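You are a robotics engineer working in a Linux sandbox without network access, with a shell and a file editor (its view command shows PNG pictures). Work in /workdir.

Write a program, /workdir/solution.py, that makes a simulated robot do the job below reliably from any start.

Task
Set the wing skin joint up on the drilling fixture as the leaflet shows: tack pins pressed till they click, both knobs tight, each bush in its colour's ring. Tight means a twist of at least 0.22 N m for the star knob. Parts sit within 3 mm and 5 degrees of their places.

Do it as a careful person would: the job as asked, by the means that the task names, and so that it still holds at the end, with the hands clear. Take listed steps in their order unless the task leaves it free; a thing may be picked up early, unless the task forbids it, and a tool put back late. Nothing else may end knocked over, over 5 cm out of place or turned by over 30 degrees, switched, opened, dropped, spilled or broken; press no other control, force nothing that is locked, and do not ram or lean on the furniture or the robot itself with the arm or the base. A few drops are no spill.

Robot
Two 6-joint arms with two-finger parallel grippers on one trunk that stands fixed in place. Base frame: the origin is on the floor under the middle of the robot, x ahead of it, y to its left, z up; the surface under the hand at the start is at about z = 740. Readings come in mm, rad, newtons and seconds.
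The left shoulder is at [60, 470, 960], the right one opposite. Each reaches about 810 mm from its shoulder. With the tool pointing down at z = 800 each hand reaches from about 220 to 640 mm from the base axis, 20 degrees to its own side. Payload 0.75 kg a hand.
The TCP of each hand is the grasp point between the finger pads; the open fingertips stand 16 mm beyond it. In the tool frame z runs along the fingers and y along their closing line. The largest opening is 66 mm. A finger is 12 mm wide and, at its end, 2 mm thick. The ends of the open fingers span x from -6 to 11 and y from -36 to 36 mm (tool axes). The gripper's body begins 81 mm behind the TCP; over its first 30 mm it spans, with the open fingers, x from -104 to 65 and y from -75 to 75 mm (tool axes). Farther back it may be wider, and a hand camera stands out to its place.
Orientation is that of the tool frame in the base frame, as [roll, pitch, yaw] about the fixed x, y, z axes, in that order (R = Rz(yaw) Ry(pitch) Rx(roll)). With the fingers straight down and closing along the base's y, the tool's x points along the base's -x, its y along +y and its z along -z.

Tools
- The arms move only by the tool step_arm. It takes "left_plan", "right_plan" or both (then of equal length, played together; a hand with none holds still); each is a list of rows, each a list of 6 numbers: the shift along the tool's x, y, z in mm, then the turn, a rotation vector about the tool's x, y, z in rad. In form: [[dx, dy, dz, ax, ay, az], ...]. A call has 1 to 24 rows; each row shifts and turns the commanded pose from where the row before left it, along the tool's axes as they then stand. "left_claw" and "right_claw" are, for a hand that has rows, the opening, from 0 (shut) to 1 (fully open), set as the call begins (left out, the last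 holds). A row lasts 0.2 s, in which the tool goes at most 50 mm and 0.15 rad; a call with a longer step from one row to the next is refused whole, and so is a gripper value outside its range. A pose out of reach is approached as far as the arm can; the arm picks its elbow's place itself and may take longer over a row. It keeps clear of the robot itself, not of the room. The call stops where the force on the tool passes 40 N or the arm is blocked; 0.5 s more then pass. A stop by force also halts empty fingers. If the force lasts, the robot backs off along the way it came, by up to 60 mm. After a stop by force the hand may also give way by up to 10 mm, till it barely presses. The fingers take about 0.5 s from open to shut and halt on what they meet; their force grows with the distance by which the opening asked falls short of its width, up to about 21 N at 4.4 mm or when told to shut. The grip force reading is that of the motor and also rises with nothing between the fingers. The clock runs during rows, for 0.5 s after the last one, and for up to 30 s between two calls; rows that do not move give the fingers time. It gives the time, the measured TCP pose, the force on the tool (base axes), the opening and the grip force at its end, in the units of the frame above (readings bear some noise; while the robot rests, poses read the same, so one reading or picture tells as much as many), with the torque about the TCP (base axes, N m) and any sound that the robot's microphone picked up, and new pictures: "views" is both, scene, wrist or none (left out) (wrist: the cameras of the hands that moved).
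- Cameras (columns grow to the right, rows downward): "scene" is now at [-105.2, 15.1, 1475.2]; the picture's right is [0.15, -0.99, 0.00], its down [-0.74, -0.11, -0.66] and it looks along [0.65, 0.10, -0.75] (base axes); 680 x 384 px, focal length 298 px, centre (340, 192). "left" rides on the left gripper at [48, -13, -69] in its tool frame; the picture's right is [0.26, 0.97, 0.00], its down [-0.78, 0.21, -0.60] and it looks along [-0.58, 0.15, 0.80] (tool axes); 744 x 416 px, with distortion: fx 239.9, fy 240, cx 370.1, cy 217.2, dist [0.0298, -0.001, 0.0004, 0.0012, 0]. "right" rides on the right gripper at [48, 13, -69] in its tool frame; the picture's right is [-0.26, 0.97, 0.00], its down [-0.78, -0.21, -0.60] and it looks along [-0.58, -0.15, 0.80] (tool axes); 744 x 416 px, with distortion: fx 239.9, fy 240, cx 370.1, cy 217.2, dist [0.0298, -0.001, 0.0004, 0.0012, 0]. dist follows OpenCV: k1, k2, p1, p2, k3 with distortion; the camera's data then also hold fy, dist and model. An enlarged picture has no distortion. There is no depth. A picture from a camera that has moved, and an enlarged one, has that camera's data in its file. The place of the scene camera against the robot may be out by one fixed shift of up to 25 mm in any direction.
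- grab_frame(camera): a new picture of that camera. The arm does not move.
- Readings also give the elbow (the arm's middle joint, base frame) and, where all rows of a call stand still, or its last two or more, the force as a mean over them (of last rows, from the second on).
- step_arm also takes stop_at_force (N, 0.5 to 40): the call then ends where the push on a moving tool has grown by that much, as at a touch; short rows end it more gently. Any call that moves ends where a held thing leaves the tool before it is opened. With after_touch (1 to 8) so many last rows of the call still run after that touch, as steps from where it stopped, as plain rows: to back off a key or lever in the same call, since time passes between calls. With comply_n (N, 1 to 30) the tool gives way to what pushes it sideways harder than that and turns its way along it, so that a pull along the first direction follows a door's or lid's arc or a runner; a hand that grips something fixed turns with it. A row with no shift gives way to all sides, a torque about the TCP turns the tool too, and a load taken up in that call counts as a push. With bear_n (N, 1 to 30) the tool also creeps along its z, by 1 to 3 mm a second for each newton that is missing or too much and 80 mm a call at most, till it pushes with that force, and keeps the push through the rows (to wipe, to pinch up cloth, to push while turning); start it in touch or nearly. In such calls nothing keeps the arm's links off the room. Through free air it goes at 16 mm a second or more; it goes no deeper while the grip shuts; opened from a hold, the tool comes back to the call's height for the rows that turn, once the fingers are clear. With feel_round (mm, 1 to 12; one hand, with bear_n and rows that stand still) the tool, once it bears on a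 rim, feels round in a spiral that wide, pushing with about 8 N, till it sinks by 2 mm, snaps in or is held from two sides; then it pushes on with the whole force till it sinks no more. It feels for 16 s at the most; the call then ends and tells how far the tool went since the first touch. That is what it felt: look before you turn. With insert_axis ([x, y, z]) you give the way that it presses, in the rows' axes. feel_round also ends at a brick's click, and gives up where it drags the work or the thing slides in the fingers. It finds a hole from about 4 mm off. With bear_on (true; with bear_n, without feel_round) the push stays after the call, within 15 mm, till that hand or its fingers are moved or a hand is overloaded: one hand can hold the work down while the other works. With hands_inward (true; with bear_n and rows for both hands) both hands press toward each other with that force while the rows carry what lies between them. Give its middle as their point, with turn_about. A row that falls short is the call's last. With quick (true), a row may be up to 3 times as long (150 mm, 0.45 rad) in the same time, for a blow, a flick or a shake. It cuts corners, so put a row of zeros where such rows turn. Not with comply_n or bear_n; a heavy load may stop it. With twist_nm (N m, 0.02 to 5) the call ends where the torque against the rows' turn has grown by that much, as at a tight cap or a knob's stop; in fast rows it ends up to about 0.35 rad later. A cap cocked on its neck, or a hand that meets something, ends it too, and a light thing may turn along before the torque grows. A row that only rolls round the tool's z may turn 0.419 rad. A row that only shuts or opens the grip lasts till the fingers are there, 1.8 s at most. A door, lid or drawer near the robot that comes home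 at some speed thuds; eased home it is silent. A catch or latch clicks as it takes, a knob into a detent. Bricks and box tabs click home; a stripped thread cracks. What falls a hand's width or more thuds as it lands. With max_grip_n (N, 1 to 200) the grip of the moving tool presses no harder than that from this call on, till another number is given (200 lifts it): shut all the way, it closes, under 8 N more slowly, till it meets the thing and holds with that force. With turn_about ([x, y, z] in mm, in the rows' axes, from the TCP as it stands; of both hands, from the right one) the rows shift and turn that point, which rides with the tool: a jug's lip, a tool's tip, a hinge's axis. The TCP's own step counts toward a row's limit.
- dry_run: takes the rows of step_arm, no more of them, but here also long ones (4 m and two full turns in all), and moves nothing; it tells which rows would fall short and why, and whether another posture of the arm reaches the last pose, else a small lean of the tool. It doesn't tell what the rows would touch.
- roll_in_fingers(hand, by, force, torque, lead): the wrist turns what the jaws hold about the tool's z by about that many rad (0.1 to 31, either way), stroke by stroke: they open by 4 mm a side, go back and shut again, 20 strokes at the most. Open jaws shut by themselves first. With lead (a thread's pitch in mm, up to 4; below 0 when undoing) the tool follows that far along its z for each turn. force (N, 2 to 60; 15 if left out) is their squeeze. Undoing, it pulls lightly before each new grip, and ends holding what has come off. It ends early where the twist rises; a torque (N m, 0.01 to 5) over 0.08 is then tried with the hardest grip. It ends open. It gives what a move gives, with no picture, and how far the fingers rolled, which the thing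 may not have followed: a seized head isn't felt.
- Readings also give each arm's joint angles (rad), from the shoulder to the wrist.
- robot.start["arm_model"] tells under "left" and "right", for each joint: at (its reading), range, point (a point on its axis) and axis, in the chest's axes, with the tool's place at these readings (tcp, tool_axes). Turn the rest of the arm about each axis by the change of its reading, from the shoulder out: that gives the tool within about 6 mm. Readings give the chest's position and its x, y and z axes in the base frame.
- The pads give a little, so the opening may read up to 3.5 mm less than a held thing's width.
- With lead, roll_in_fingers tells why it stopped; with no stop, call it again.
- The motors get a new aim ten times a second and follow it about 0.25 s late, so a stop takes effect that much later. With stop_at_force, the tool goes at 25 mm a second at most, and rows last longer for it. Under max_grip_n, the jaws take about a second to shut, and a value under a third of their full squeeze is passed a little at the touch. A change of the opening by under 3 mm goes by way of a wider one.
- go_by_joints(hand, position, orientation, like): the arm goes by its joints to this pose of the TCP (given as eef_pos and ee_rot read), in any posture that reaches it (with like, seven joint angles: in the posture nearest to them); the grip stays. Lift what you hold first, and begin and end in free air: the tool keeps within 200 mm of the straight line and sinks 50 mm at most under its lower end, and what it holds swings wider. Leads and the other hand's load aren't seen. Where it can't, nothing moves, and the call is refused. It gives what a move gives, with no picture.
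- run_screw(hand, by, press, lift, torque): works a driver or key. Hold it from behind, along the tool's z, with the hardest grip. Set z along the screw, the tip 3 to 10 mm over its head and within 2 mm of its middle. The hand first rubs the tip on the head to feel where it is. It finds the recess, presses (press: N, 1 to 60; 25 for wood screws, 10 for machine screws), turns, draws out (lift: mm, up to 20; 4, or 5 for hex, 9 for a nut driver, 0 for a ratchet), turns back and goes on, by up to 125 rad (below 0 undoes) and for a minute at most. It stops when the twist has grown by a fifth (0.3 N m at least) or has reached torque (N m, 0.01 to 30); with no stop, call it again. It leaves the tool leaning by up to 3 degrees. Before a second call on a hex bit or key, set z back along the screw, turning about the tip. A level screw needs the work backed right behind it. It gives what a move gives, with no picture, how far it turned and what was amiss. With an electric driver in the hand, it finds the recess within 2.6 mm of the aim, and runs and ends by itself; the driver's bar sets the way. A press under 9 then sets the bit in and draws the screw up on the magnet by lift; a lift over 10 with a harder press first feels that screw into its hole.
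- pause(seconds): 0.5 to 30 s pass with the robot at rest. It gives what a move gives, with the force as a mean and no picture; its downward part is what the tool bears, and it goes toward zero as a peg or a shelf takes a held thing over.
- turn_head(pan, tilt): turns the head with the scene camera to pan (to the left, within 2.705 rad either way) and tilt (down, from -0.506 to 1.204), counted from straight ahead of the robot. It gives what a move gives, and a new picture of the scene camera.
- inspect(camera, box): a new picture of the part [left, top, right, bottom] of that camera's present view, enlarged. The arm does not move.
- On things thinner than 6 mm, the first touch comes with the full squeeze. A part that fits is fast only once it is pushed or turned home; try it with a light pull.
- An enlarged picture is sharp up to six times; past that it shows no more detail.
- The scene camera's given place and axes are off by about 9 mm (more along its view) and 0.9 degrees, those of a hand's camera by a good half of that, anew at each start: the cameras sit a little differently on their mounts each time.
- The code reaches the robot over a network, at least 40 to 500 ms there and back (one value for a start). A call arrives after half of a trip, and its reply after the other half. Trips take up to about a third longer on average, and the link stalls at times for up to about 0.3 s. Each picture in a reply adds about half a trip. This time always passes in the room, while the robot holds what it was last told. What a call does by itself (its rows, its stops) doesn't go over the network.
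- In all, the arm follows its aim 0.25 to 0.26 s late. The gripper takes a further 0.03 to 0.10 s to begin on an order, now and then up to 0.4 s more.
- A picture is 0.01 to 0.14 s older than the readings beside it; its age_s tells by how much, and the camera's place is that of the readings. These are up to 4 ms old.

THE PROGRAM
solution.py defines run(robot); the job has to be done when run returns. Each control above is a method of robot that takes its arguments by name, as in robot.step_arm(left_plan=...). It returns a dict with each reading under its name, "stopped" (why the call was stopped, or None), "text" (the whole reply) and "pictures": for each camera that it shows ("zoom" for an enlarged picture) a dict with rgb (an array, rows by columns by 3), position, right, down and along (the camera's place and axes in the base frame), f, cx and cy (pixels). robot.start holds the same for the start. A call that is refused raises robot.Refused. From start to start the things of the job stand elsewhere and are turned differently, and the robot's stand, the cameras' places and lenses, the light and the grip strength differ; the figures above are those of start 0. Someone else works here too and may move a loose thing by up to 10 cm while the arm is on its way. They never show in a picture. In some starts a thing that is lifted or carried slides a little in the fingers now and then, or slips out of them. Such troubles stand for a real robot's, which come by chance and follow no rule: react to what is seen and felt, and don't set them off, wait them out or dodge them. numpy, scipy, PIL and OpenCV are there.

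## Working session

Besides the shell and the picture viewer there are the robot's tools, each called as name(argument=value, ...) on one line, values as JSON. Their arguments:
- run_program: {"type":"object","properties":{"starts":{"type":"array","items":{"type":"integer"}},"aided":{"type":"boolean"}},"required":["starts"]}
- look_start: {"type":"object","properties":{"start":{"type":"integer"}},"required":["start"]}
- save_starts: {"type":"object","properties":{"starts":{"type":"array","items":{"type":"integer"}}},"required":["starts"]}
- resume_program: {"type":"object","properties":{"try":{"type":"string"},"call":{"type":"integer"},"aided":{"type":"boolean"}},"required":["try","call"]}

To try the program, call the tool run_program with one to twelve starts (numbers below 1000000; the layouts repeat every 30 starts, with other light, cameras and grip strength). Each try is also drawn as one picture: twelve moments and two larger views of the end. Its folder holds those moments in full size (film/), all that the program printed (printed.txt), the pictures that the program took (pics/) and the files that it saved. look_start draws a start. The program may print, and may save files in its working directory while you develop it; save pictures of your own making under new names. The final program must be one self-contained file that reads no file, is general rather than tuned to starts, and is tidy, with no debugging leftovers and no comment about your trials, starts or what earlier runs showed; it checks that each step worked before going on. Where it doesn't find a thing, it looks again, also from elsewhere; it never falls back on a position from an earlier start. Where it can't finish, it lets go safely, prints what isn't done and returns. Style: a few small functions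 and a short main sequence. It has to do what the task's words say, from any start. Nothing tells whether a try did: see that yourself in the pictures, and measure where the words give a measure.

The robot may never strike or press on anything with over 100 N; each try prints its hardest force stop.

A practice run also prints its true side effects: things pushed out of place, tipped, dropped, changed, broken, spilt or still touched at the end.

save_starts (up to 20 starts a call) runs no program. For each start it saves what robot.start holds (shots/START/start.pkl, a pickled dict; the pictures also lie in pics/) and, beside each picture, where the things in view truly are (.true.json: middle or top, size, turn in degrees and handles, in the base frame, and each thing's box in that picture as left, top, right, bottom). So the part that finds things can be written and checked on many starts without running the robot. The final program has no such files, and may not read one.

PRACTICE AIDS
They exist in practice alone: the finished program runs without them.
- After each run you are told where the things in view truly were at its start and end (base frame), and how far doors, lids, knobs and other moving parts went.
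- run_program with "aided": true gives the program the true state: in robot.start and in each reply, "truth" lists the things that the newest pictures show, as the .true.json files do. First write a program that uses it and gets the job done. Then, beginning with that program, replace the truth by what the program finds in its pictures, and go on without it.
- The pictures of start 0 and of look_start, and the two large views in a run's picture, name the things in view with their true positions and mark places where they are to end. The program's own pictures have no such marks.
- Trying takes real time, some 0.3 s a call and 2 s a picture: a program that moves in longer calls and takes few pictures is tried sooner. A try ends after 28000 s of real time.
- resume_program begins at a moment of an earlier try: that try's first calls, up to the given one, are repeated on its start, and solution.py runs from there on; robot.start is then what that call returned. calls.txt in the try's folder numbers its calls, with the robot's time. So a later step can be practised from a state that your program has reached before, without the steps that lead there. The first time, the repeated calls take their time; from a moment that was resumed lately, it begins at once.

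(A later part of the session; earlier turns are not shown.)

```bash
cd /workdir && cat src/e_arm.py src/g_cell.py
```

```text
# ---------------------------------------------------------------- the arms

PINCH = np.array([2.8, 0., 11.])
WIDEST = 66.
STRETCH = 597.
LAG = np.array([-.006, -.009, 0, 0, -.003, 0])
REVERSAL = np.array([0, -.023, -.021, 0, .009, 0])
STIFFNESS = np.array([160, 165, 120, 45, 50, 7]) * 1e3
EASING = tuple(np.linspace(1, 0, 15) ** 2)


def between(start, end, share):
    return nudged(start, gap(start, end) * share)


class Arm:
    """An arm with soft joints. Its readings are off, and a Kalman filter learns by how much from its camera."""

    def __init__(self, cell, name, side):
        self.cell, self.name, self.side = cell, name, side
        self.shoulder = np.array([60., 470. * side, 960.])
        self.home = pose((340, 500 * side, 1060), hand_axes(0, 0))
        self.hand, self.links = Body('palm'), [Body('link'), Body('link')]
        self.fingers = [Body(('finger', side), parent=self.hand) for side in SIDES]
        self.errors, self.doubt = np.zeros(21), np.eye(21)
        self.reading, self.command, self.rest, self.held = self.home, None, None, None
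        self.goal, self.shunned = self.home, []
        self.read(cell.robot.start)
        self.lens = cell.robot.start['pictures'][name]
        self.camera = Body('camera', inv(self.reading) @ camera_frame(self.lens), self.hand)

    def joints(self, frame):
        return joints_for(self.shoulder, frame)[0]

    def effects(self, reading):
        """How far each of the errors moves the hand off a reading: of the joints, tool, base and a local rest."""
        return np.c_[jacobian(self.shoulder, self.joints(reading)) * (.02, .02, .025, .05, .04, .06),
                     loose(3, 1, reading[:3, :3]), loose((14, 14, 4), 0), loose(.7, .25)]

    def read(self, reply):
        reading = pose(reply[self.name + '_eef_pos'], Rotation.from_euler('xyz', reply[self.name + '_ee_rot']).as_matrix())
        kept = np.r_[np.ones(15), np.full(6, np.exp(-norm(gap(self.reading, reading) * np.repeat((1, 200), 3)) / 200))]
        self.errors, self.doubt = kept * self.errors, np.outer(kept, kept) * self.doubt + np.diag(1 - kept ** 2)
        self.reading, self.width = reading, reply[self.name + '_grip_width']
        self.force, self.angles = np.array(reply[self.name + '_ft_force']), reply[self.name + '_joint angles']
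        self.twisting = -reading[:3, 2] @ reply[self.name + '_wrist_torque']
        self.hand.frame = nudged(reading, self.effects(reading) @ self.errors)
        for finger, side in zip(self.fingers, SIDES):
            finger.local = pose((0, side * self.width / 2, 0))
        frames = links(self.shoulder, self.joints(self.hand.frame))
        self.links[0].frame, self.links[1].frame = frames[1], frames[3]

    def prior(self):
        effects = self.effects(self.reading)
        return np.linalg.cholesky(effects @ self.doubt @ effects.T + np.diag(np.repeat((.2, .001), 3)) ** 2)

    def learn(self, fit):
        effects, before = self.effects(self.reading), fit.free[self.hand] @ fit.free[self.hand].T
        gain = self.doubt @ effects.T @ inv(before)
        self.errors = self.errors + gain @ gap(fit.first[self.hand], self.hand.frame)
        self.doubt = self.doubt - gain @ (before - fit.spread(self.hand)) @ gain.T

    def reading_at(self, frame):
        reading = frame
        for _ in range(3):
            reading = nudged(frame, -self.effects(reading) @ self.errors)
        return reading

    def twist(self, reading, turns):
        return jacobian(self.shoulder, self.joints(reading)) @ turns

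    def command_for(self, frame):
        reading = self.reading_at(frame)
        return nudged(reading, self.twist(reading, LAG))

    def way_to(self, body, goal):
        """The change of the reading that brings the hand, or what it holds, onto a frame."""
        return gap(self.reading, self.reading_at(goal @ inv(body.frame) @ self.hand.frame))

    def poised(self, upward):
        """The command under which friction just keeps the arm from sinking (0) or from rising (1)."""
        return nudged(self.reading, self.rest + upward * self.twist(self.reading, REVERSAL))

    def anchor(self):
        """Rows only shift the commanded pose; this sets it to a known one, under which the arm stays where it is."""
        self.rest = self.twist(self.reading, LAG)
        self.command = self.within_reach(self.poised(.2))
        self.cell.call('go_by_joints', hand=self.name, position=self.command[:3, 3].tolist(), like=self.angles,
                       orientation=Rotation.from_matrix(self.command[:3, :3]).as_euler('xyz').tolist())

    def wrist(self, frame):
        return frame[:3, 3] - HAND * frame[:3, 2] - self.shoulder

    def within_reach(self, command):
        return shifted(command, self.wrist(command) * min(603 / norm(self.wrist(command)) - 1, 0))

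    def headroom(self, frame, stretch):
        """How far the hand can go straight up from a frame till the arm is stretched so far."""
        x, y, z = self.wrist(self.reading_at(frame))
        return np.sqrt(max(stretch ** 2 - x * x - y * y, 0)) - z

    def row_to(self, frame):
        """The row that takes the command to a frame, rounded as the robot does."""
        step = inv(self.command) @ frame
        shift, angles = step[:3, 3].round(1), np.radians(np.degrees(turn_of(step[:3, :3])).round(2))
        self.command = self.command @ pose(shift, turn(angles))
        return [*shift.tolist(), *angles.tolist()]

    def send(self, commands, opening=None, **options):
        """Leads the commanded pose through some frames; tells why that stopped early, if it did."""
        path = []
        for start, end in zip([self.command] + commands, commands):
            count = int(max(norm(gap(start, end)[:3]) / 45, norm(gap(start, end)[3:]) / .14)) + 1
            path += [between(start, end, (i + 1) / count) for i in range(count)]
        if opening is not None:
            options[self.name + '_claw'] = float(np.clip(opening / WIDEST, 0, 1))
        for row in range(0, len(path), 24):
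            options[self.name + '_plan'] = [self.row_to(self.within_reach(frame)) for frame in path[row:row + 24]]
            reply = self.cell.call('step_arm', **options)
            if reply['stopped'] or 'bear_n' in options or 'out of reach' in reply['text']:
                self.anchor()
            if reply['stopped']:
                return reply['stopped']

    def move(self, commands, opening=None, **options):
        """As send, where nothing is expected in the way."""
        stopped = self.send(commands, opening, **options)
        if stopped:
            raise Trouble(f'the {self.name} arm stopped: {stopped}')

    def grip(self, opening):
        self.send([self.command] * 4, opening)

    def grips(self, part):
        return abs(self.width - part.width) < min(4.5, part.width / 2)

    def route(self, goal):
        """Frames that lead up, across above all that is in the way, and down to just above the goal."""
        relief = Relief([thing for thing in self.cell.things if thing is not self.held])
        carried = [self.hand, *self.fingers] + [self.held] * bool(self.held)
        points = apply(inv(self.hand.frame), np.concatenate([body.outline() for body in carried]))
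        start, end = self.joints(self.hand.frame), self.joints(goal)
        count = int(max(norm(gap(self.hand.frame, goal)[:3]) / 28, np.abs(end - start).max() / .09)) + 3
        shares, routes = (1 - np.cos(np.linspace(0, np.pi, count))) / 2, []
        for bend in (0, .15, .3, .45):
            frames = [links(self.shoulder, start + (end - start) * share
                            + bend * np.sin(np.pi * share) * np.array([0, -1, 1.4, 0, 0, 0]))[-1] for share in shares]
            needed = np.array([frame[2, 3] + max(45 - relief.clearance(apply(frame, points), 20), 0) for frame in frames])
            so_far, ahead = np.maximum.accumulate(needed), np.maximum.accumulate(needed[::-1])[::-1]
            ceiling = np.array([frame[2, 3] + self.headroom(frame, 580) for frame in frames])
            heights = maximum_filter1d(np.minimum(ahead, np.maximum(so_far, ceiling)), 3)
            routes.append((heights.max() + 100 * bend, [shifted(f, UP * (z - f[2, 3])) for f, z in zip(frames, heights)]))
        return min(routes, key=leading)[1]

    def land(self, before, last, opening=None):
        """Comes down onto a commanded pose so that each joint's friction ends up on the same side every time."""
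        sides = np.sign(self.joints(shifted(last, UP)) - self.joints(last))[[2, 2, 3, 2, 5]]
        back = np.r_[UP * 24, 0, 0, 0] + self.twist(last, np.r_[.018, sides * (-.012, .024, .012, -.012, .016)])
        self.move(before + [nudged(last, back * share) for share in (.6, 1)[:2 * (not before)] + EASING], opening)
        self.rest = gap(self.reading, self.command)

    def travel(self, goal, opening=None):
        self.goal = goal
        commands = [self.command_for(frame) for frame in self.route(goal)]
        up = [shifted(self.command, UP * z) for z in np.arange(8, commands[0][2, 3] - self.command[2, 3], 16)]
        self.land(up + commands[:1] + commands, self.command_for(goal), opening)

    def settle(self, body, goal, tolerance):
        """Brings the hand, or what it holds, onto a frame."""
        half = LONG.get(body.kind, 0)
        slack = np.array([.006, .006, 0] if half else [.012, .012, .03])
        for tries in range(8):
            miss = gap(body.frame, goal)
            off = max(norm(miss[:2] + np.cross(miss[3:], goal[:3, 0] * half * side)[:2]) for side in SIDES)
            note(f'settle {body.kind} off {off:.2f} miss {miss[:3].round(1)} {(miss[3:] * 1e3).round()}')  #dev
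            if off < tolerance * (1 + tries / 8) and -12 < miss[2] < 2.5 and norm(miss[3:5]) < .025:
                return
            miss[3:] -= np.clip(miss[3:], -slack, slack)
            miss *= 1 if tries == 0 else .7 if tries == 1 else .5
            self.land([], nudged(self.poised(0), self.way_to(body, nudged(body.frame, miss))))
        if norm(gap(body.frame, goal)[:2]) > 3 * tolerance + 1:
            raise Trouble(f'the {self.name} hand does not get to its place')

    def slide(self, height, lead=12):
        """Straight up or down by a height, or till something holds the soft arm back by the lead. Tells what is left."""
        way = self.way_to(self.hand, shifted(self.hand.frame, UP * height)) / abs(height)
        start, level, sent, left = self.poised(height > 0), self.reading[2, 3], 0, abs(height)
        while left > 1.5 + (height > 0) * 3 and sent + left - abs(height) < lead - 2.5:
            step = min(lead - (sent + left - abs(height)), left)
            self.move([nudged(start, way * (sent + step * share)) for share in (.05, .25, .5, .7, .9, 1)])
            sent, left = sent + step, abs(height) - (self.reading[2, 3] - level) * np.sign(height)
        return left

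    def feel(self, force, reach=4):
        """Presses straight down and feels round for a hole."""
        self.send([self.command] * 2, bear_n=force, feel_round=reach, insert_axis=(-self.hand.frame[2, :3]).tolist())

    def shake(self, way, upward):
        """Tugs along a way and back, also crosswise, under a steady upward force: that frees what hangs on a narrow ledge."""
        levers, start = jacobian(self.shoulder, self.joints(self.reading))[:3], self.poised(upward > 0)
        tugs = [side * 8 * turn(UP * angle) @ way for angle in (0, .9, -.9, 1.57, 0) for side in SIDES]
        commands = [nudged(start, self.twist(self.reading, (tug + UP * upward) @ levers / STIFFNESS)) for tug in [0] + tugs + [0]]
        self.move([command for command in commands for _ in range(2)])

    def roll(self, angle, rows=23, **options):
        """Turns the hand about its own axis; tells why that stopped early, if it did."""
        return self.send([self.command @ flat(0, 0, 0, angle * (k + 1) / rows) for k in range(rows)], **options)


# ---------------------------------------------------------------- looking

class Cell:
    """The robot, and what is known of the things on the bench."""

    def __init__(self, robot):
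        self.robot, self.things, self.placed, self.eye, self.heard = robot, [], [], Body('camera'), ''
        self.arms = [Arm(self, 'left', 1), Arm(self, 'right', -1)]

    def call(self, control, **arguments):
        try:
            self.reply = getattr(self.robot, control)(**arguments)
        except self.robot.Refused as refusal:
            raise Trouble(f'{control} was refused: {refusal}') from None
        self.heard += str(self.reply.get('heard', ''))
        for arm in self.arms:
            arm.read(self.reply)
        return self.reply

    def find(self, kind):
        return [thing for thing in self.things if thing.kind == kind]

    def loose_parts(self, kind):
        return [thing for thing in self.find(kind) if thing not in self.placed]

    def scene(self):
        return self.things + [body for arm in self.arms for body in arm.fingers + [arm.hand] + arm.links]

    def view(self, points, arm=None):
        """An enlarged picture that shows the points, from a hand's camera or else from the head's."""
        name, camera, lens = (arm.name, arm.camera, arm.lens) if arm else ('scene', self.eye, self.lens)
        seen = apply(inv(camera.frame), points)
        pixels = lens['f'] * seen[:, :2] / np.maximum(seen[:, 2:], 20) + (lens['cx'], lens['cy'])
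        size = np.array(lens['rgb'].shape[1::-1])
        half = np.clip((np.ptp(pixels, axis=0) / size).max() / 2, 1 / 12, .45) * size
        middle = np.clip((pixels.min(0) + pixels.max(0)) / 2, half, size - half)
        box = np.r_[middle - half, middle + half].astype(int).tolist()
        return View(self.robot.inspect(camera=name, box=box)['pictures']['zoom'], camera)

    def bench_views(self):
        return [self.view([(x, y + side * 270, TABLE) for x in (215, 900) for side in SIDES]) for y in (480, 0, -480)]

    def look(self, arm, points, bodies, free=(), from_head=False):
        """Fits the hand's true frame, and those of the free bodies, to new pictures."""
        views = [self.view(points, arm)] + ([self.view(points)] if from_head else [])
        free = {arm.hand: arm.prior(), **dict(free), **({self.eye: loose(.3, .04)} if from_head else {})}
        snapshot(self, views, bodies, free)  #dev
        fit = Fit(views, bodies, self.scene(), free)
        show(fit)  #dev
        return fit


def around(place, reach):
    return place + np.r_[np.eye(3), -np.eye(3)] * reach


def park(cell, *arms):
    for arm in arms or cell.arms:
        if norm(arm.hand.place - arm.home[:3, 3]) > 60:
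            arm.travel(arm.home)


def candidates(cell, kind, views, fallen):
    """Groups of frames that a missing thing may have, each group at one spot."""
    relief = Relief(cell.things, cell=2.)
    region = (cell.things[0].place[:2] if cell.things else (500, 0)) + np.array([-BENCH - 10, BENCH + (150, 10)])
    if kind == 'pin':
        yield from ([seat.frame] for seat in free_seats(cell, Body('pin')))
    if fallen and kind in TUMBLES:
        for place, eye in patches(kind, views, cell.scene(), region):
            yield [frame for tilt in [0] * (kind != 'pin') + TUMBLES[kind] for posture in postures(kind, tilt)
                   for frame in grounded(kind, shifted(posture, place), eye, relief)]
    elif kind != 'pin':
        for guess in guesses(kind, views, cell.scene(), region):
            raised = grounded(kind, guess, cell.eye.place, relief) if fallen and kind in GRIPS else []
            frames = [guess] + [frame for frame in raised if frame[2, 3] > TABLE + 2]
            yield [frame @ spin for frame in frames for spin in spins(1 + (kind == 'skin'))]


def search_for(cell, kind, views, fallen):
    """The likeliest thing of a kind that is not yet known, and how like it the views are."""
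    best, scene = (0., None), cell.scene()
    for frames in filter(None, candidates(cell, kind, views, fallen)):
        bodies, sights = [Body(kind, frame) for frame in frames], views
        if len(bodies) > 4:
            close = [view for view in views if view.camera is not cell.eye and view.shows(view.project(bodies[0].middle))]
            sights = close or [cell.view(around(bodies[0].middle, 60))]
            bodies = sorted(bodies, key=lambda body: -coverage(body, sights, scene))[:12]
        for body in bodies:
            shift = 12 if kind == 'leaflet' else 1 if kind == 'pin' and body.upright else 4
            unusual = not body.upright or kind != 'pin' and body.place[2] > TABLE + 2
            score = likeness(body, sights, scene, resting(body, shift, 10 if kind in TUMBLES else 2.5)) - .08 * unusual
            if fallen: note(f'  maybe {score:.2f} {body.middle.round()} {body.frame[:3, 2].round(2)}')  #dev
            if all(norm(other.middle - body.middle) > 11 for other in cell.things if other.kind in TUMBLES):
                best = max(best, (score, body), key=leading)
        if best[0] > .55:
            break
    return best


def find_missing(cell, views, kinds, fallen=False):
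    """Adds to the known things what the views show of those that are missing."""
    for kind in kinds:
        while len(cell.find(kind)) < WANTED[kind]:
            score, body = search_for(cell, kind, views, fallen)
            note(f'find {kind} {score:.2f} {body and (body.middle.round(1), body.frame[:3, 2].round(2))}')  #dev
            if score < .3:
                break
            cell.things.append(body)


def look_from_above(cell, kind):
    """Looks through the hands' cameras for a thing that the head's does not show."""
    fixture = cell.things[0]
    for arm in cell.arms[::-1]:
        for x, y in ((-40, 200), (60, 400)):
            spot = fixture.place + (x, y * arm.side, 0)
            arm.travel(pose(spot + (-60, 0, 280), hand_axes(-.3 * arm.side, 0)), WIDEST)
            fit = cell.look(arm, around(spot, 250), cell.things)
            arm.learn(fit)
            known = len(cell.things)
            find_missing(cell, fit.views, [kind], True)
            if len(cell.things) > known:
                return
        park(cell, arm)


def survey(cell):
    """Finds everything on the bench; the parts' known sizes correct the head camera's tilt and height."""
    cell.lens = cell.call('turn_head', pan=0, tilt=.88)['pictures']['scene']
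    cell.eye.frame = camera_frame(cell.lens)
    views = cell.bench_views()
    for kinds in (['fixture'], list(WANTED)[:6]):
        find_missing(cell, views, kinds)
        if not cell.find('fixture'):
            raise Trouble('no fixture is to be seen')
        Fit(views, cell.things, cell.scene(), {cell.eye: loose((0, 0, 12), (.8, .8, 0)),
                                              **{thing: resting(thing, 10, 1) for thing in cell.things}},
            2 if len(kinds) == 1 else 0)
    find_missing(cell, views, WANTED)


def calibrate_camera(cell, arm):
    """Finds a hand camera's place on the hand from its sight of the fingers."""
    prior = loose(3, .5)
    for opening in (WIDEST, 24):
        arm.grip(opening)
        view = cell.view(around(arm.hand.place, 45), arm)
        view.smooth = np.maximum(view.smooth, 70)
        fit = Fit([view], arm.fingers, arm.fingers, {arm.camera: prior})
        for seed in range(1, 7):
            if fit.support()[0] < .9:
                fit = fit.again(seed)
        show(fit)  #dev
        prior = np.linalg.cholesky(fit.spread(arm.camera))


def calibrate_arm(cell, arm):
    """Learns an arm's errors from its sight of the fixture in several postures."""
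    fixture, good = cell.things[0], 0
    for y, z, heading, lean in ((130, 130, .9, .3), (90, 110, 1.55, .5), (170, 110, .1, 0), (60, 110, .7, .75),
                                (150, 150, 1.2, .1), (120, 120, .5, .3)):
        arm.travel(pose(fixture.place + (-50, y * arm.side, z), hand_axes(-heading * arm.side, lean)), WIDEST)
        fit = cell.look(arm, around(fixture.place, 200), cell.things[:6])
        if fit.support()[0] > .5:
            arm.learn(fit)
            good += 1
        else:
            fit.undo()
        if good == 4:
            return
    raise Trouble(f'the {arm.name} camera does not make the fixture out')
```

```bash
cd /workdir && cat src/h_plan.py src/j_main.py
```

```text
# ---------------------------------------------------------------- choosing an arm and a grasp

EASY, HARD = 8, 20
BASE_PLATE = (222, 835)  # how far ahead and how high the robot's own base keeps the hands off


class Seat:
    """Where a part belongs, on a support or on the bench, and how far above that it starts to go in."""

    def __init__(self, kind, support, local, entry):
        self.kind, self.support, self.local, self.entry = kind, support, local, entry

    @property
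    def frame(self):
        return self.support.frame @ self.local if self.support else self.local


def spins(count):
    return [flat(0, 0, 0, 2 * np.pi * k / count) for k in range(count)]


def grasps(part):
    """Frames of the hand in the part's, each with how awkward it is."""
    if not part.upright:
        for lean, roll, back in itertools.product((90, 45, 50, 40, 30, 55, 60, 70, 135, 130, 140, 120), (0, np.pi), (0, 3)):
            axes = hand_axes(0, np.radians(lean)) @ about('z', roll)
            yield back + 2 * (lean != 90), pose(part.handle, axes) @ pose(-PINCH - UP * back)
        return
    for heading in (0, np.pi)[:1 + (part.kind == 'skin')]:
        for back in (0, 15, 30, 45) if part.kind == 'skin' else (0, 15) if part.kind in LONG else (0,):
            for lean in np.radians(np.arange(0, 56 if part.kind in LONG else 66, 5)):
                place = np.add(part.handle, (-back * np.cos(heading), 0, 0))
                yield (lean / .5) ** 2 + (back / 10) ** 2, pose(place, hand_axes(heading, lean)) @ pose(-PINCH)


def strain(arm, hand, depth=0):
    """How awkward a frame of the hand is for the arm, which may have to press deeper from there."""
    if hand[2, 2] > -.4 or abs(hand[2, 1]) > .2 or norm(arm.wrist(hand)) > STRETCH + 25:
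        return np.inf
    reading = nudged(hand, -arm.effects(hand) @ arm.errors)
    (q, low), (_, high) = (joints_for(arm.shoulder, shifted(reading, UP * z)) for z in (-depth, 60))
    if max(low, high) > STRETCH or (q < LOWEST).any() or (q > HIGHEST).any():
        return np.inf
    if (apply(reading, outline_of('palm', 99))[:, ::2] < BASE_PLATE).all(1).any():
        return np.inf
    failures = sum(norm(other[:2, 3] - hand[:2, 3]) < 25 and norm(other[:3, :3] - hand[:3, :3]) < .3 for other in arm.shunned)
    return ((max(low - 550, 0) / 16) ** 2 + (max(q[1] - 1.05, 0) / .05) ** 2 + (.3 / q[4]) ** 2 + (q[3] / 1.5) ** 2
            + (q[5] / 2) ** 4 + (hand[2, 1] / .12) ** 2 + 4 * failures)


class Site:
    """The room for a hand around a part, where it is or where it is to be."""

    def __init__(self, cell, part, frame, depth=0):
        others = [thing for thing in cell.things if thing is not part]
        self.frames = [(0, frame @ spin) for spin in spins(TURNS[part.kind] if part.kind in LONG else 24)]
        self.width, self.depth = part.width, depth
        self.for_fingers = Relief(others, frame[:3, 3], 170, 1.)
        self.for_palm = Relief(others + [Body(part.kind, frame)], frame[:3, 3], 330, 3.)

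    def crowding(self, hand, opening):
        fingers = apply(hand, np.concatenate([outline_of(('finger', side), 4) + (0, side * opening / 2, 0) for side in SIDES]))
        palm = apply(hand, outline_of('palm', 10))
        return (sum(cost for margin, cost in ((1, np.inf), (3, 6), (6, 2)) if self.for_fingers.clearance(fingers, margin) < .5)
                + sum(cost for margin, cost in ((3, np.inf), (9, 4), (18, 1)) if self.for_palm.clearance(palm, margin) < margin))

    def best(self, arm, grasp, gaps=(16, 9)):
        """The least cost of a grasp here, with the part's frame and the opening for it."""
        best = np.inf, None, None
        options = [(cost + strain(arm, frame @ grasp, self.depth), frame) for cost, frame in self.frames]
        for cost, frame in sorted(options, key=leading):
            for rank, extra in enumerate(gaps):
                if cost + rank < best[0]:
                    opening = min(self.width + extra, WIDEST)
                    best = min(best, (cost + rank + self.crowding(frame @ grasp, opening), frame, opening), key=leading)
        return best


def seat_site(cell, part, seat, above=0):
    """The site of a seat. A skin or board that is too far for a level hand can go in with its near edge first."""
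    site = Site(cell, part, shifted(seat.frame, UP * above), 10 * bool(seat.support))
    if part.kind in ('skin', 'board') and seat.support:
        half = outline_of(part.kind, 12)[:, 1].max()
        site.frames += [(10 + 100 * roll, frame @ pose(UP * (half * roll - 2), turn((roll * side, 0, 0))))
                        for _, frame in site.frames for roll in (.07, .11, .15) for side in SIDES]
    return site


def setting(cell, part, seat):
    """How awkward it is at the least to set a part into a seat."""
    site = seat_site(cell, part, seat)
    return min(cost + site.best(arm, grasp, (8,))[0] for cost, grasp in grasps(part) for arm in cell.arms)


def plan(cell, part, seat):
    """The best way to carry a part to a seat with one hand: its cost, the arm, the grasp and the opening."""
    source, target = Site(cell, part, part.frame), seat_site(cell, part, seat)
    if part.kind == 'knob':  # best held between its lobes
        source.frames = [(EASY * bool(k % 4) * part.upright, frame) for k, (_, frame) in enumerate(source.frames)]
    best = np.inf, None, None, None
    for (cost, grasp), arm in itertools.product(grasps(part), cell.arms):
        if cost < best[0]:
            taking, frame, opening = source.best(arm, grasp)
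            if cost + taking < best[0]:
                best = min(best, (cost + taking + target.best(arm, grasp, (8,))[0], arm, inv(part.frame) @ frame @ grasp, opening), key=leading)
    return best


def taking(cell, part):
    """How awkward it is to take a part up and put it back."""
    return plan(cell, part, Seat(part.kind, None, part.frame, 0))[0]


def clear_of(bodies, margin=24):
    """A test of whether a part of some kind, at some frame on the bench, keeps away from the bodies."""
    relief = Relief([Body(body.kind, shifted(body.frame, UP * 20)) for body in bodies])
    return lambda kind, frame: relief.clearance(apply(frame, outline_of(kind, 12)), margin) > -10


def midway(cell):
    """The place in front of the fixture where both arms reach best."""
    return flat(cell.things[0].place[0] - 165, 0, cell.things[0].place[2], np.pi / 2)


def free_spots(cell, part):
    """Clear places on the bench for a part, the nearest to midway first."""
    clear = clear_of([thing for thing in cell.things if thing is not part], 14 if part.kind in LONG else 24)
    x, y, z = cell.things[0].place
    yaws = (90, -90, 45, -135, -45, 135, 0, 180)[::TURNS[part.kind]] if part.kind in LONG else (0,)
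    spots = [flat(x - back, y + side, z, np.radians(yaw))
             for back in (165, 135, 90, 40, -20) for side in range(-600, 601, 30) for yaw in yaws]
    spots = [spot for spot in spots if clear(part.kind, spot)
             and (np.abs(apply(spot, outline_of(part.kind, 12))[:, :2] - (x, y)) < BENCH).all()]
    return sorted(spots, key=lambda spot: norm(spot[:3, 3] - midway(cell)[:3, 3]))


def free_seats(cell, part):
    """Places where a part can be left standing. A pin has to stand in a spacer or in its block."""
    if part.kind != 'pin':
        return [Seat(part.kind, None, spot, 0) for spot in free_spots(cell, part)]
    holes = ([Seat('pin', spacer, flat(0, 0, 6), 18) for spacer in cell.loose_parts('spacer') if spacer.upright]
             + [Seat('pin', block, flat(x, y, 14), 18) for block in cell.find('block') for x, y in BLOCK_HOLES])
    return [hole for hole in holes if all(norm(pin.place - hole.frame[:3, 3]) > 20 for pin in cell.find('pin') if pin is not part)]


def resting_places(cell, part):
    """Places where a small part can be left lying."""
    lying = [shifted(posture, -UP * apply(posture, outline_of(part.kind, 12))[:, 2].min())
             for tilt in TUMBLES.get(part.kind, ())[:1] for posture in postures(part.kind, tilt, 8)]
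    return [Seat(part.kind, None, spot @ posture, 0) for spot in free_spots(cell, Body('knob'))[:12:2] for posture in lying]


def stop_over(cell, part, stops, seat=None, least=0):
    """The best of some stops for a part, on its way to a seat if one is given, with the cost of the whole way."""
    best, start = (np.inf, None), part.frame
    for stop in stops[:90]:
        cost = plan(cell, part, stop)[0]
        if cost < best[0]:
            part.frame = stop.frame
            best = min(best, (cost + (plan(cell, part, seat)[0] if seat else 0), stop), key=leading)
            part.frame = start
        if best[0] < least + EASY * (1 if part.upright else 1.7):
            break
    return best


# ---------------------------------------------------------------- the job

def far_first(seats):
    return sorted(seats, key=lambda seat: -norm(seat.frame[:2, 3] - (60, -470)))


def leaflet_order(cell):
    """The seats, in the order in which they are to be filled."""
    fixture = cell.things[0]
    yield Seat('board', fixture, flat(0, 0, 12), 16)
    yield from far_first([Seat('skin', fixture, flat(0, 38, 28), 11), Seat('skin', fixture, flat(0, -38, 28, np.pi), 11)])
    yield Seat('stringer', fixture, flat(0, 0, 32), 56)
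    yield from far_first([Seat('pin', fixture, flat(100 * x, 21 * y, 18), 18) for x, y in CORNERS])
    yield from [Seat('spacer', fixture, flat(155 * x, 0, 36), 52) for x in SIDES]
    yield Seat('jig', fixture, flat(0, 0, 60), 28)
    yield from [Seat('knob', fixture, flat(155 * x, 0, 72 + THREAD), 9) for x in SIDES]
    yield from [Seat(colour, fixture, flat(x, y, 43), 29) for x, y, colour in RINGS]


def stand_up(cell, part):
    """Stands a fallen part up again, or else lays it so that this can be done next."""
    stands = free_seats(cell, part)[:12]
    cost, stop = stop_over(cell, part, stands)
    if cost > 3 * EASY:
        stop = min((cost, stop), stop_over(cell, part, resting_places(cell, part), stands[0]), key=leading)[1]
    if not stop:
        raise Trouble(f'the fallen {part.kind} cannot be grasped')
    carry(cell, part, stop)


def choose(cell, seat):
    """The part for a seat: one that has gone astray, or else the handiest."""
    if not cell.loose_parts(seat.kind):
        look_from_above(cell, seat.kind)
    parts = cell.loose_parts(seat.kind)
    astray = [part for part in parts if not part.upright or (np.abs(apply(inv(cell.things[0].frame), part.place)[:2]) < (185, 85)).all()]
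    if not parts:
        raise Trouble(f'no {seat.kind} is to be seen')
    return astray[0] if astray else min(parts, key=lambda part: plan(cell, part, seat)[0])


def set_aside(cell, part, away_from):
    """Moves a part away from some bodies and from the stop midway; tells whether there was a place for it."""
    clear = clear_of(away_from + [Body('jig', midway(cell))])
    stop = stop_over(cell, part, [stop for stop in free_seats(cell, part) if clear(part.kind, stop.frame)])[1]
    if stop:
        carry(cell, part, stop)
    return bool(stop)


def movable(cell):
    return [thing for thing in cell.things if thing.kind in GRIPS and thing.kind != 'pin' and thing not in cell.placed]


def fetch_early(cell):
    """Brings forward the parts that the finished stack would keep the hands from."""
    stack = [Body(seat.kind, seat.frame) for seat in leaflet_order(cell)]
    for part in movable(cell):
        known, now = cell.things, taking(cell, part)
        cell.things = known + stack
        later, cell.things = taking(cell, part), known
        if part.kind not in LONG and later > now + EASY:
            set_aside(cell, part, [part])


def make_room(cell, part, seat):
    """Clears what keeps the hands from a seat or a part, or else the part from a stop midway; tells if there was any."""
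    hemmed_in = taking(cell, part) > 2 * HARD
    if setting(cell, part, seat) == np.inf:
        wanted = [cell.things[0], Body(part.kind, seat.frame)]
    elif hemmed_in:
        wanted = [part, Body('jig', drawn(part, 100))] if part.kind == 'jig' else [part]
    else:
        wanted = [Body(part.kind, midway(cell))]
    clear = clear_of(wanted)
    for thing in sorted(movable(cell), key=lambda thing: norm(thing.place - wanted[0].place)):
        if thing is not part and not clear(thing.kind, thing.frame) and set_aside(cell, thing, wanted):
            return True
    return hemmed_in and part.kind == 'jig' and draw_out(cell, part)


def best_stop(cell, part, seat):
    """What the best way to a seat costs beyond the least, and the stop on that way, if one hand cannot do it well alone."""
    direct, least = plan(cell, part, seat)[0], min(setting(cell, part, seat), 4 * HARD)
    if direct <= least + EASY:
        return direct - least, None
    stops = free_seats(cell, part)
    if part.kind == 'pin' and cell.loose_parts('spacer'):
        stops = [stop for stop in stops if stop.support.kind == 'spacer']
        stops += [Seat('pin', Body('spacer', spot), flat(0, 0, 6), 18) for spot in free_spots(cell, Body('spacer'))]
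    cost, stop = stop_over(cell, part, stops, seat, least)
    note(f'direct {direct:.1f} stop-over {cost:.1f} least {least:.1f}')  #dev
    return (cost - least, stop) if cost + 5 < direct else (direct - least, None)


def fill(cell, seat):
    """Brings a part to a seat."""
    part = choose(cell, seat)
    if seated(part, seat):
        return part
    for _ in range(3):
        if not part.upright:
            stand_up(cell, part)
    for _ in range(6):
        cost, stop = best_stop(cell, part, seat)
        if cost < HARD or not make_room(cell, part, seat):
            break
    if stop and stop.support and stop.support not in cell.things:
        stop.support = fill(cell, Seat('spacer', None, stop.support.frame, 0))
    if stop:
        carry(cell, part, stop)
    carry(cell, part, seat)
    return part


def put_down(cell, arm, places):
    """Sets what a hand holds down at the first place that suits its grasp, unless it is stuck where it is."""
    part = arm.held
    if part and arm.grips(part) and arm.slide(70, 22) < 10:
        for stop in places(cell, part):
            if seat_site(cell, part, stop, 5).best(arm, inv(part.local), (6,))[0] < 3 * EASY:
                insert(cell, arm, stop)
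                release(cell, arm, stop)
                return


def empty_hand(cell, arm):
    """Sets down what a hand still holds, and opens the hand."""
    part = arm.held
    for places in (free_seats, free_seats, resting_places):
        with contextlib.suppress(Trouble):
            put_down(cell, arm, places)
    if arm.held:
        arm.held = None
        part.attach(None)
        if not arm.grips(part):
            cell.things.remove(part)
    if norm(arm.hand.place - arm.home[:3, 3]) > 60:
        arm.send([arm.poised(.4)] * 4, arm.width + 10)
        arm.slide(40, 30)


def clear_hands(cell):
    for arm in cell.arms * 2:
        with contextlib.suppress(Trouble):
            empty_hand(cell, arm)
            park(cell, arm)


def review(cell):
    """Finds anew where the loose parts are."""
    views = cell.bench_views()
    for thing in cell.things[1:]:
        if thing not in cell.placed:
            frame = thing.frame  #dev
            score = likeness(thing, views, cell.scene(), resting(thing, 1.5, 1))
            note(f'check {thing.kind} {score:.2f} {gap(frame, thing.frame)[:3].round(1)}')  #dev
            if score < .3:
                cell.things.remove(thing)
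    find_missing(cell, views, WANTED, True)


def persist(cell, step, *arguments):
    """Does a step; after a mishap it clears the hands, looks again and tries anew."""
    for _ in range(6):
        try:
            return step(cell, *arguments)
        except Trouble as trouble:
            note(f'!! {trouble}')  #dev
            last = trouble
            for arm in cell.arms:
                arm.shunned.append(arm.goal)
            clear_hands(cell)
            review(cell)
    raise last


def prepare(cell):
    for arm in cell.arms:
        arm.anchor()
        arm.travel(arm.home)
        calibrate_camera(cell, arm)
    survey(cell)
    for arm in cell.arms[::-1]:
        persist(cell, calibrate_arm, arm)
        park(cell, arm)


def run(robot):
    robot = dev_start(robot)  #dev
    cell, todo = Cell(robot), None
    try:
        prepare(cell)
        dev_go(cell, [])  #dev
        persist(cell, fetch_early)
        todo = list(leaflet_order(cell))
        todo = [seat for seat in todo if seat.kind in DEV['cfg'].get('only', seat.kind)]  #dev
        while todo:
            dev_go(cell, todo)  #dev
            seat = todo[0]
            cell.placed.append(persist(cell, fill, seat))
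            if seat.kind == 'knob':
                persist(cell, tighten, cell.placed[-1], seat)
            todo.pop(0)
    except Trouble as trouble:
        print(f'Not done: {", ".join(seat.kind for seat in todo) if todo else "the whole job"} ({trouble}).')
    clear_hands(cell)
```

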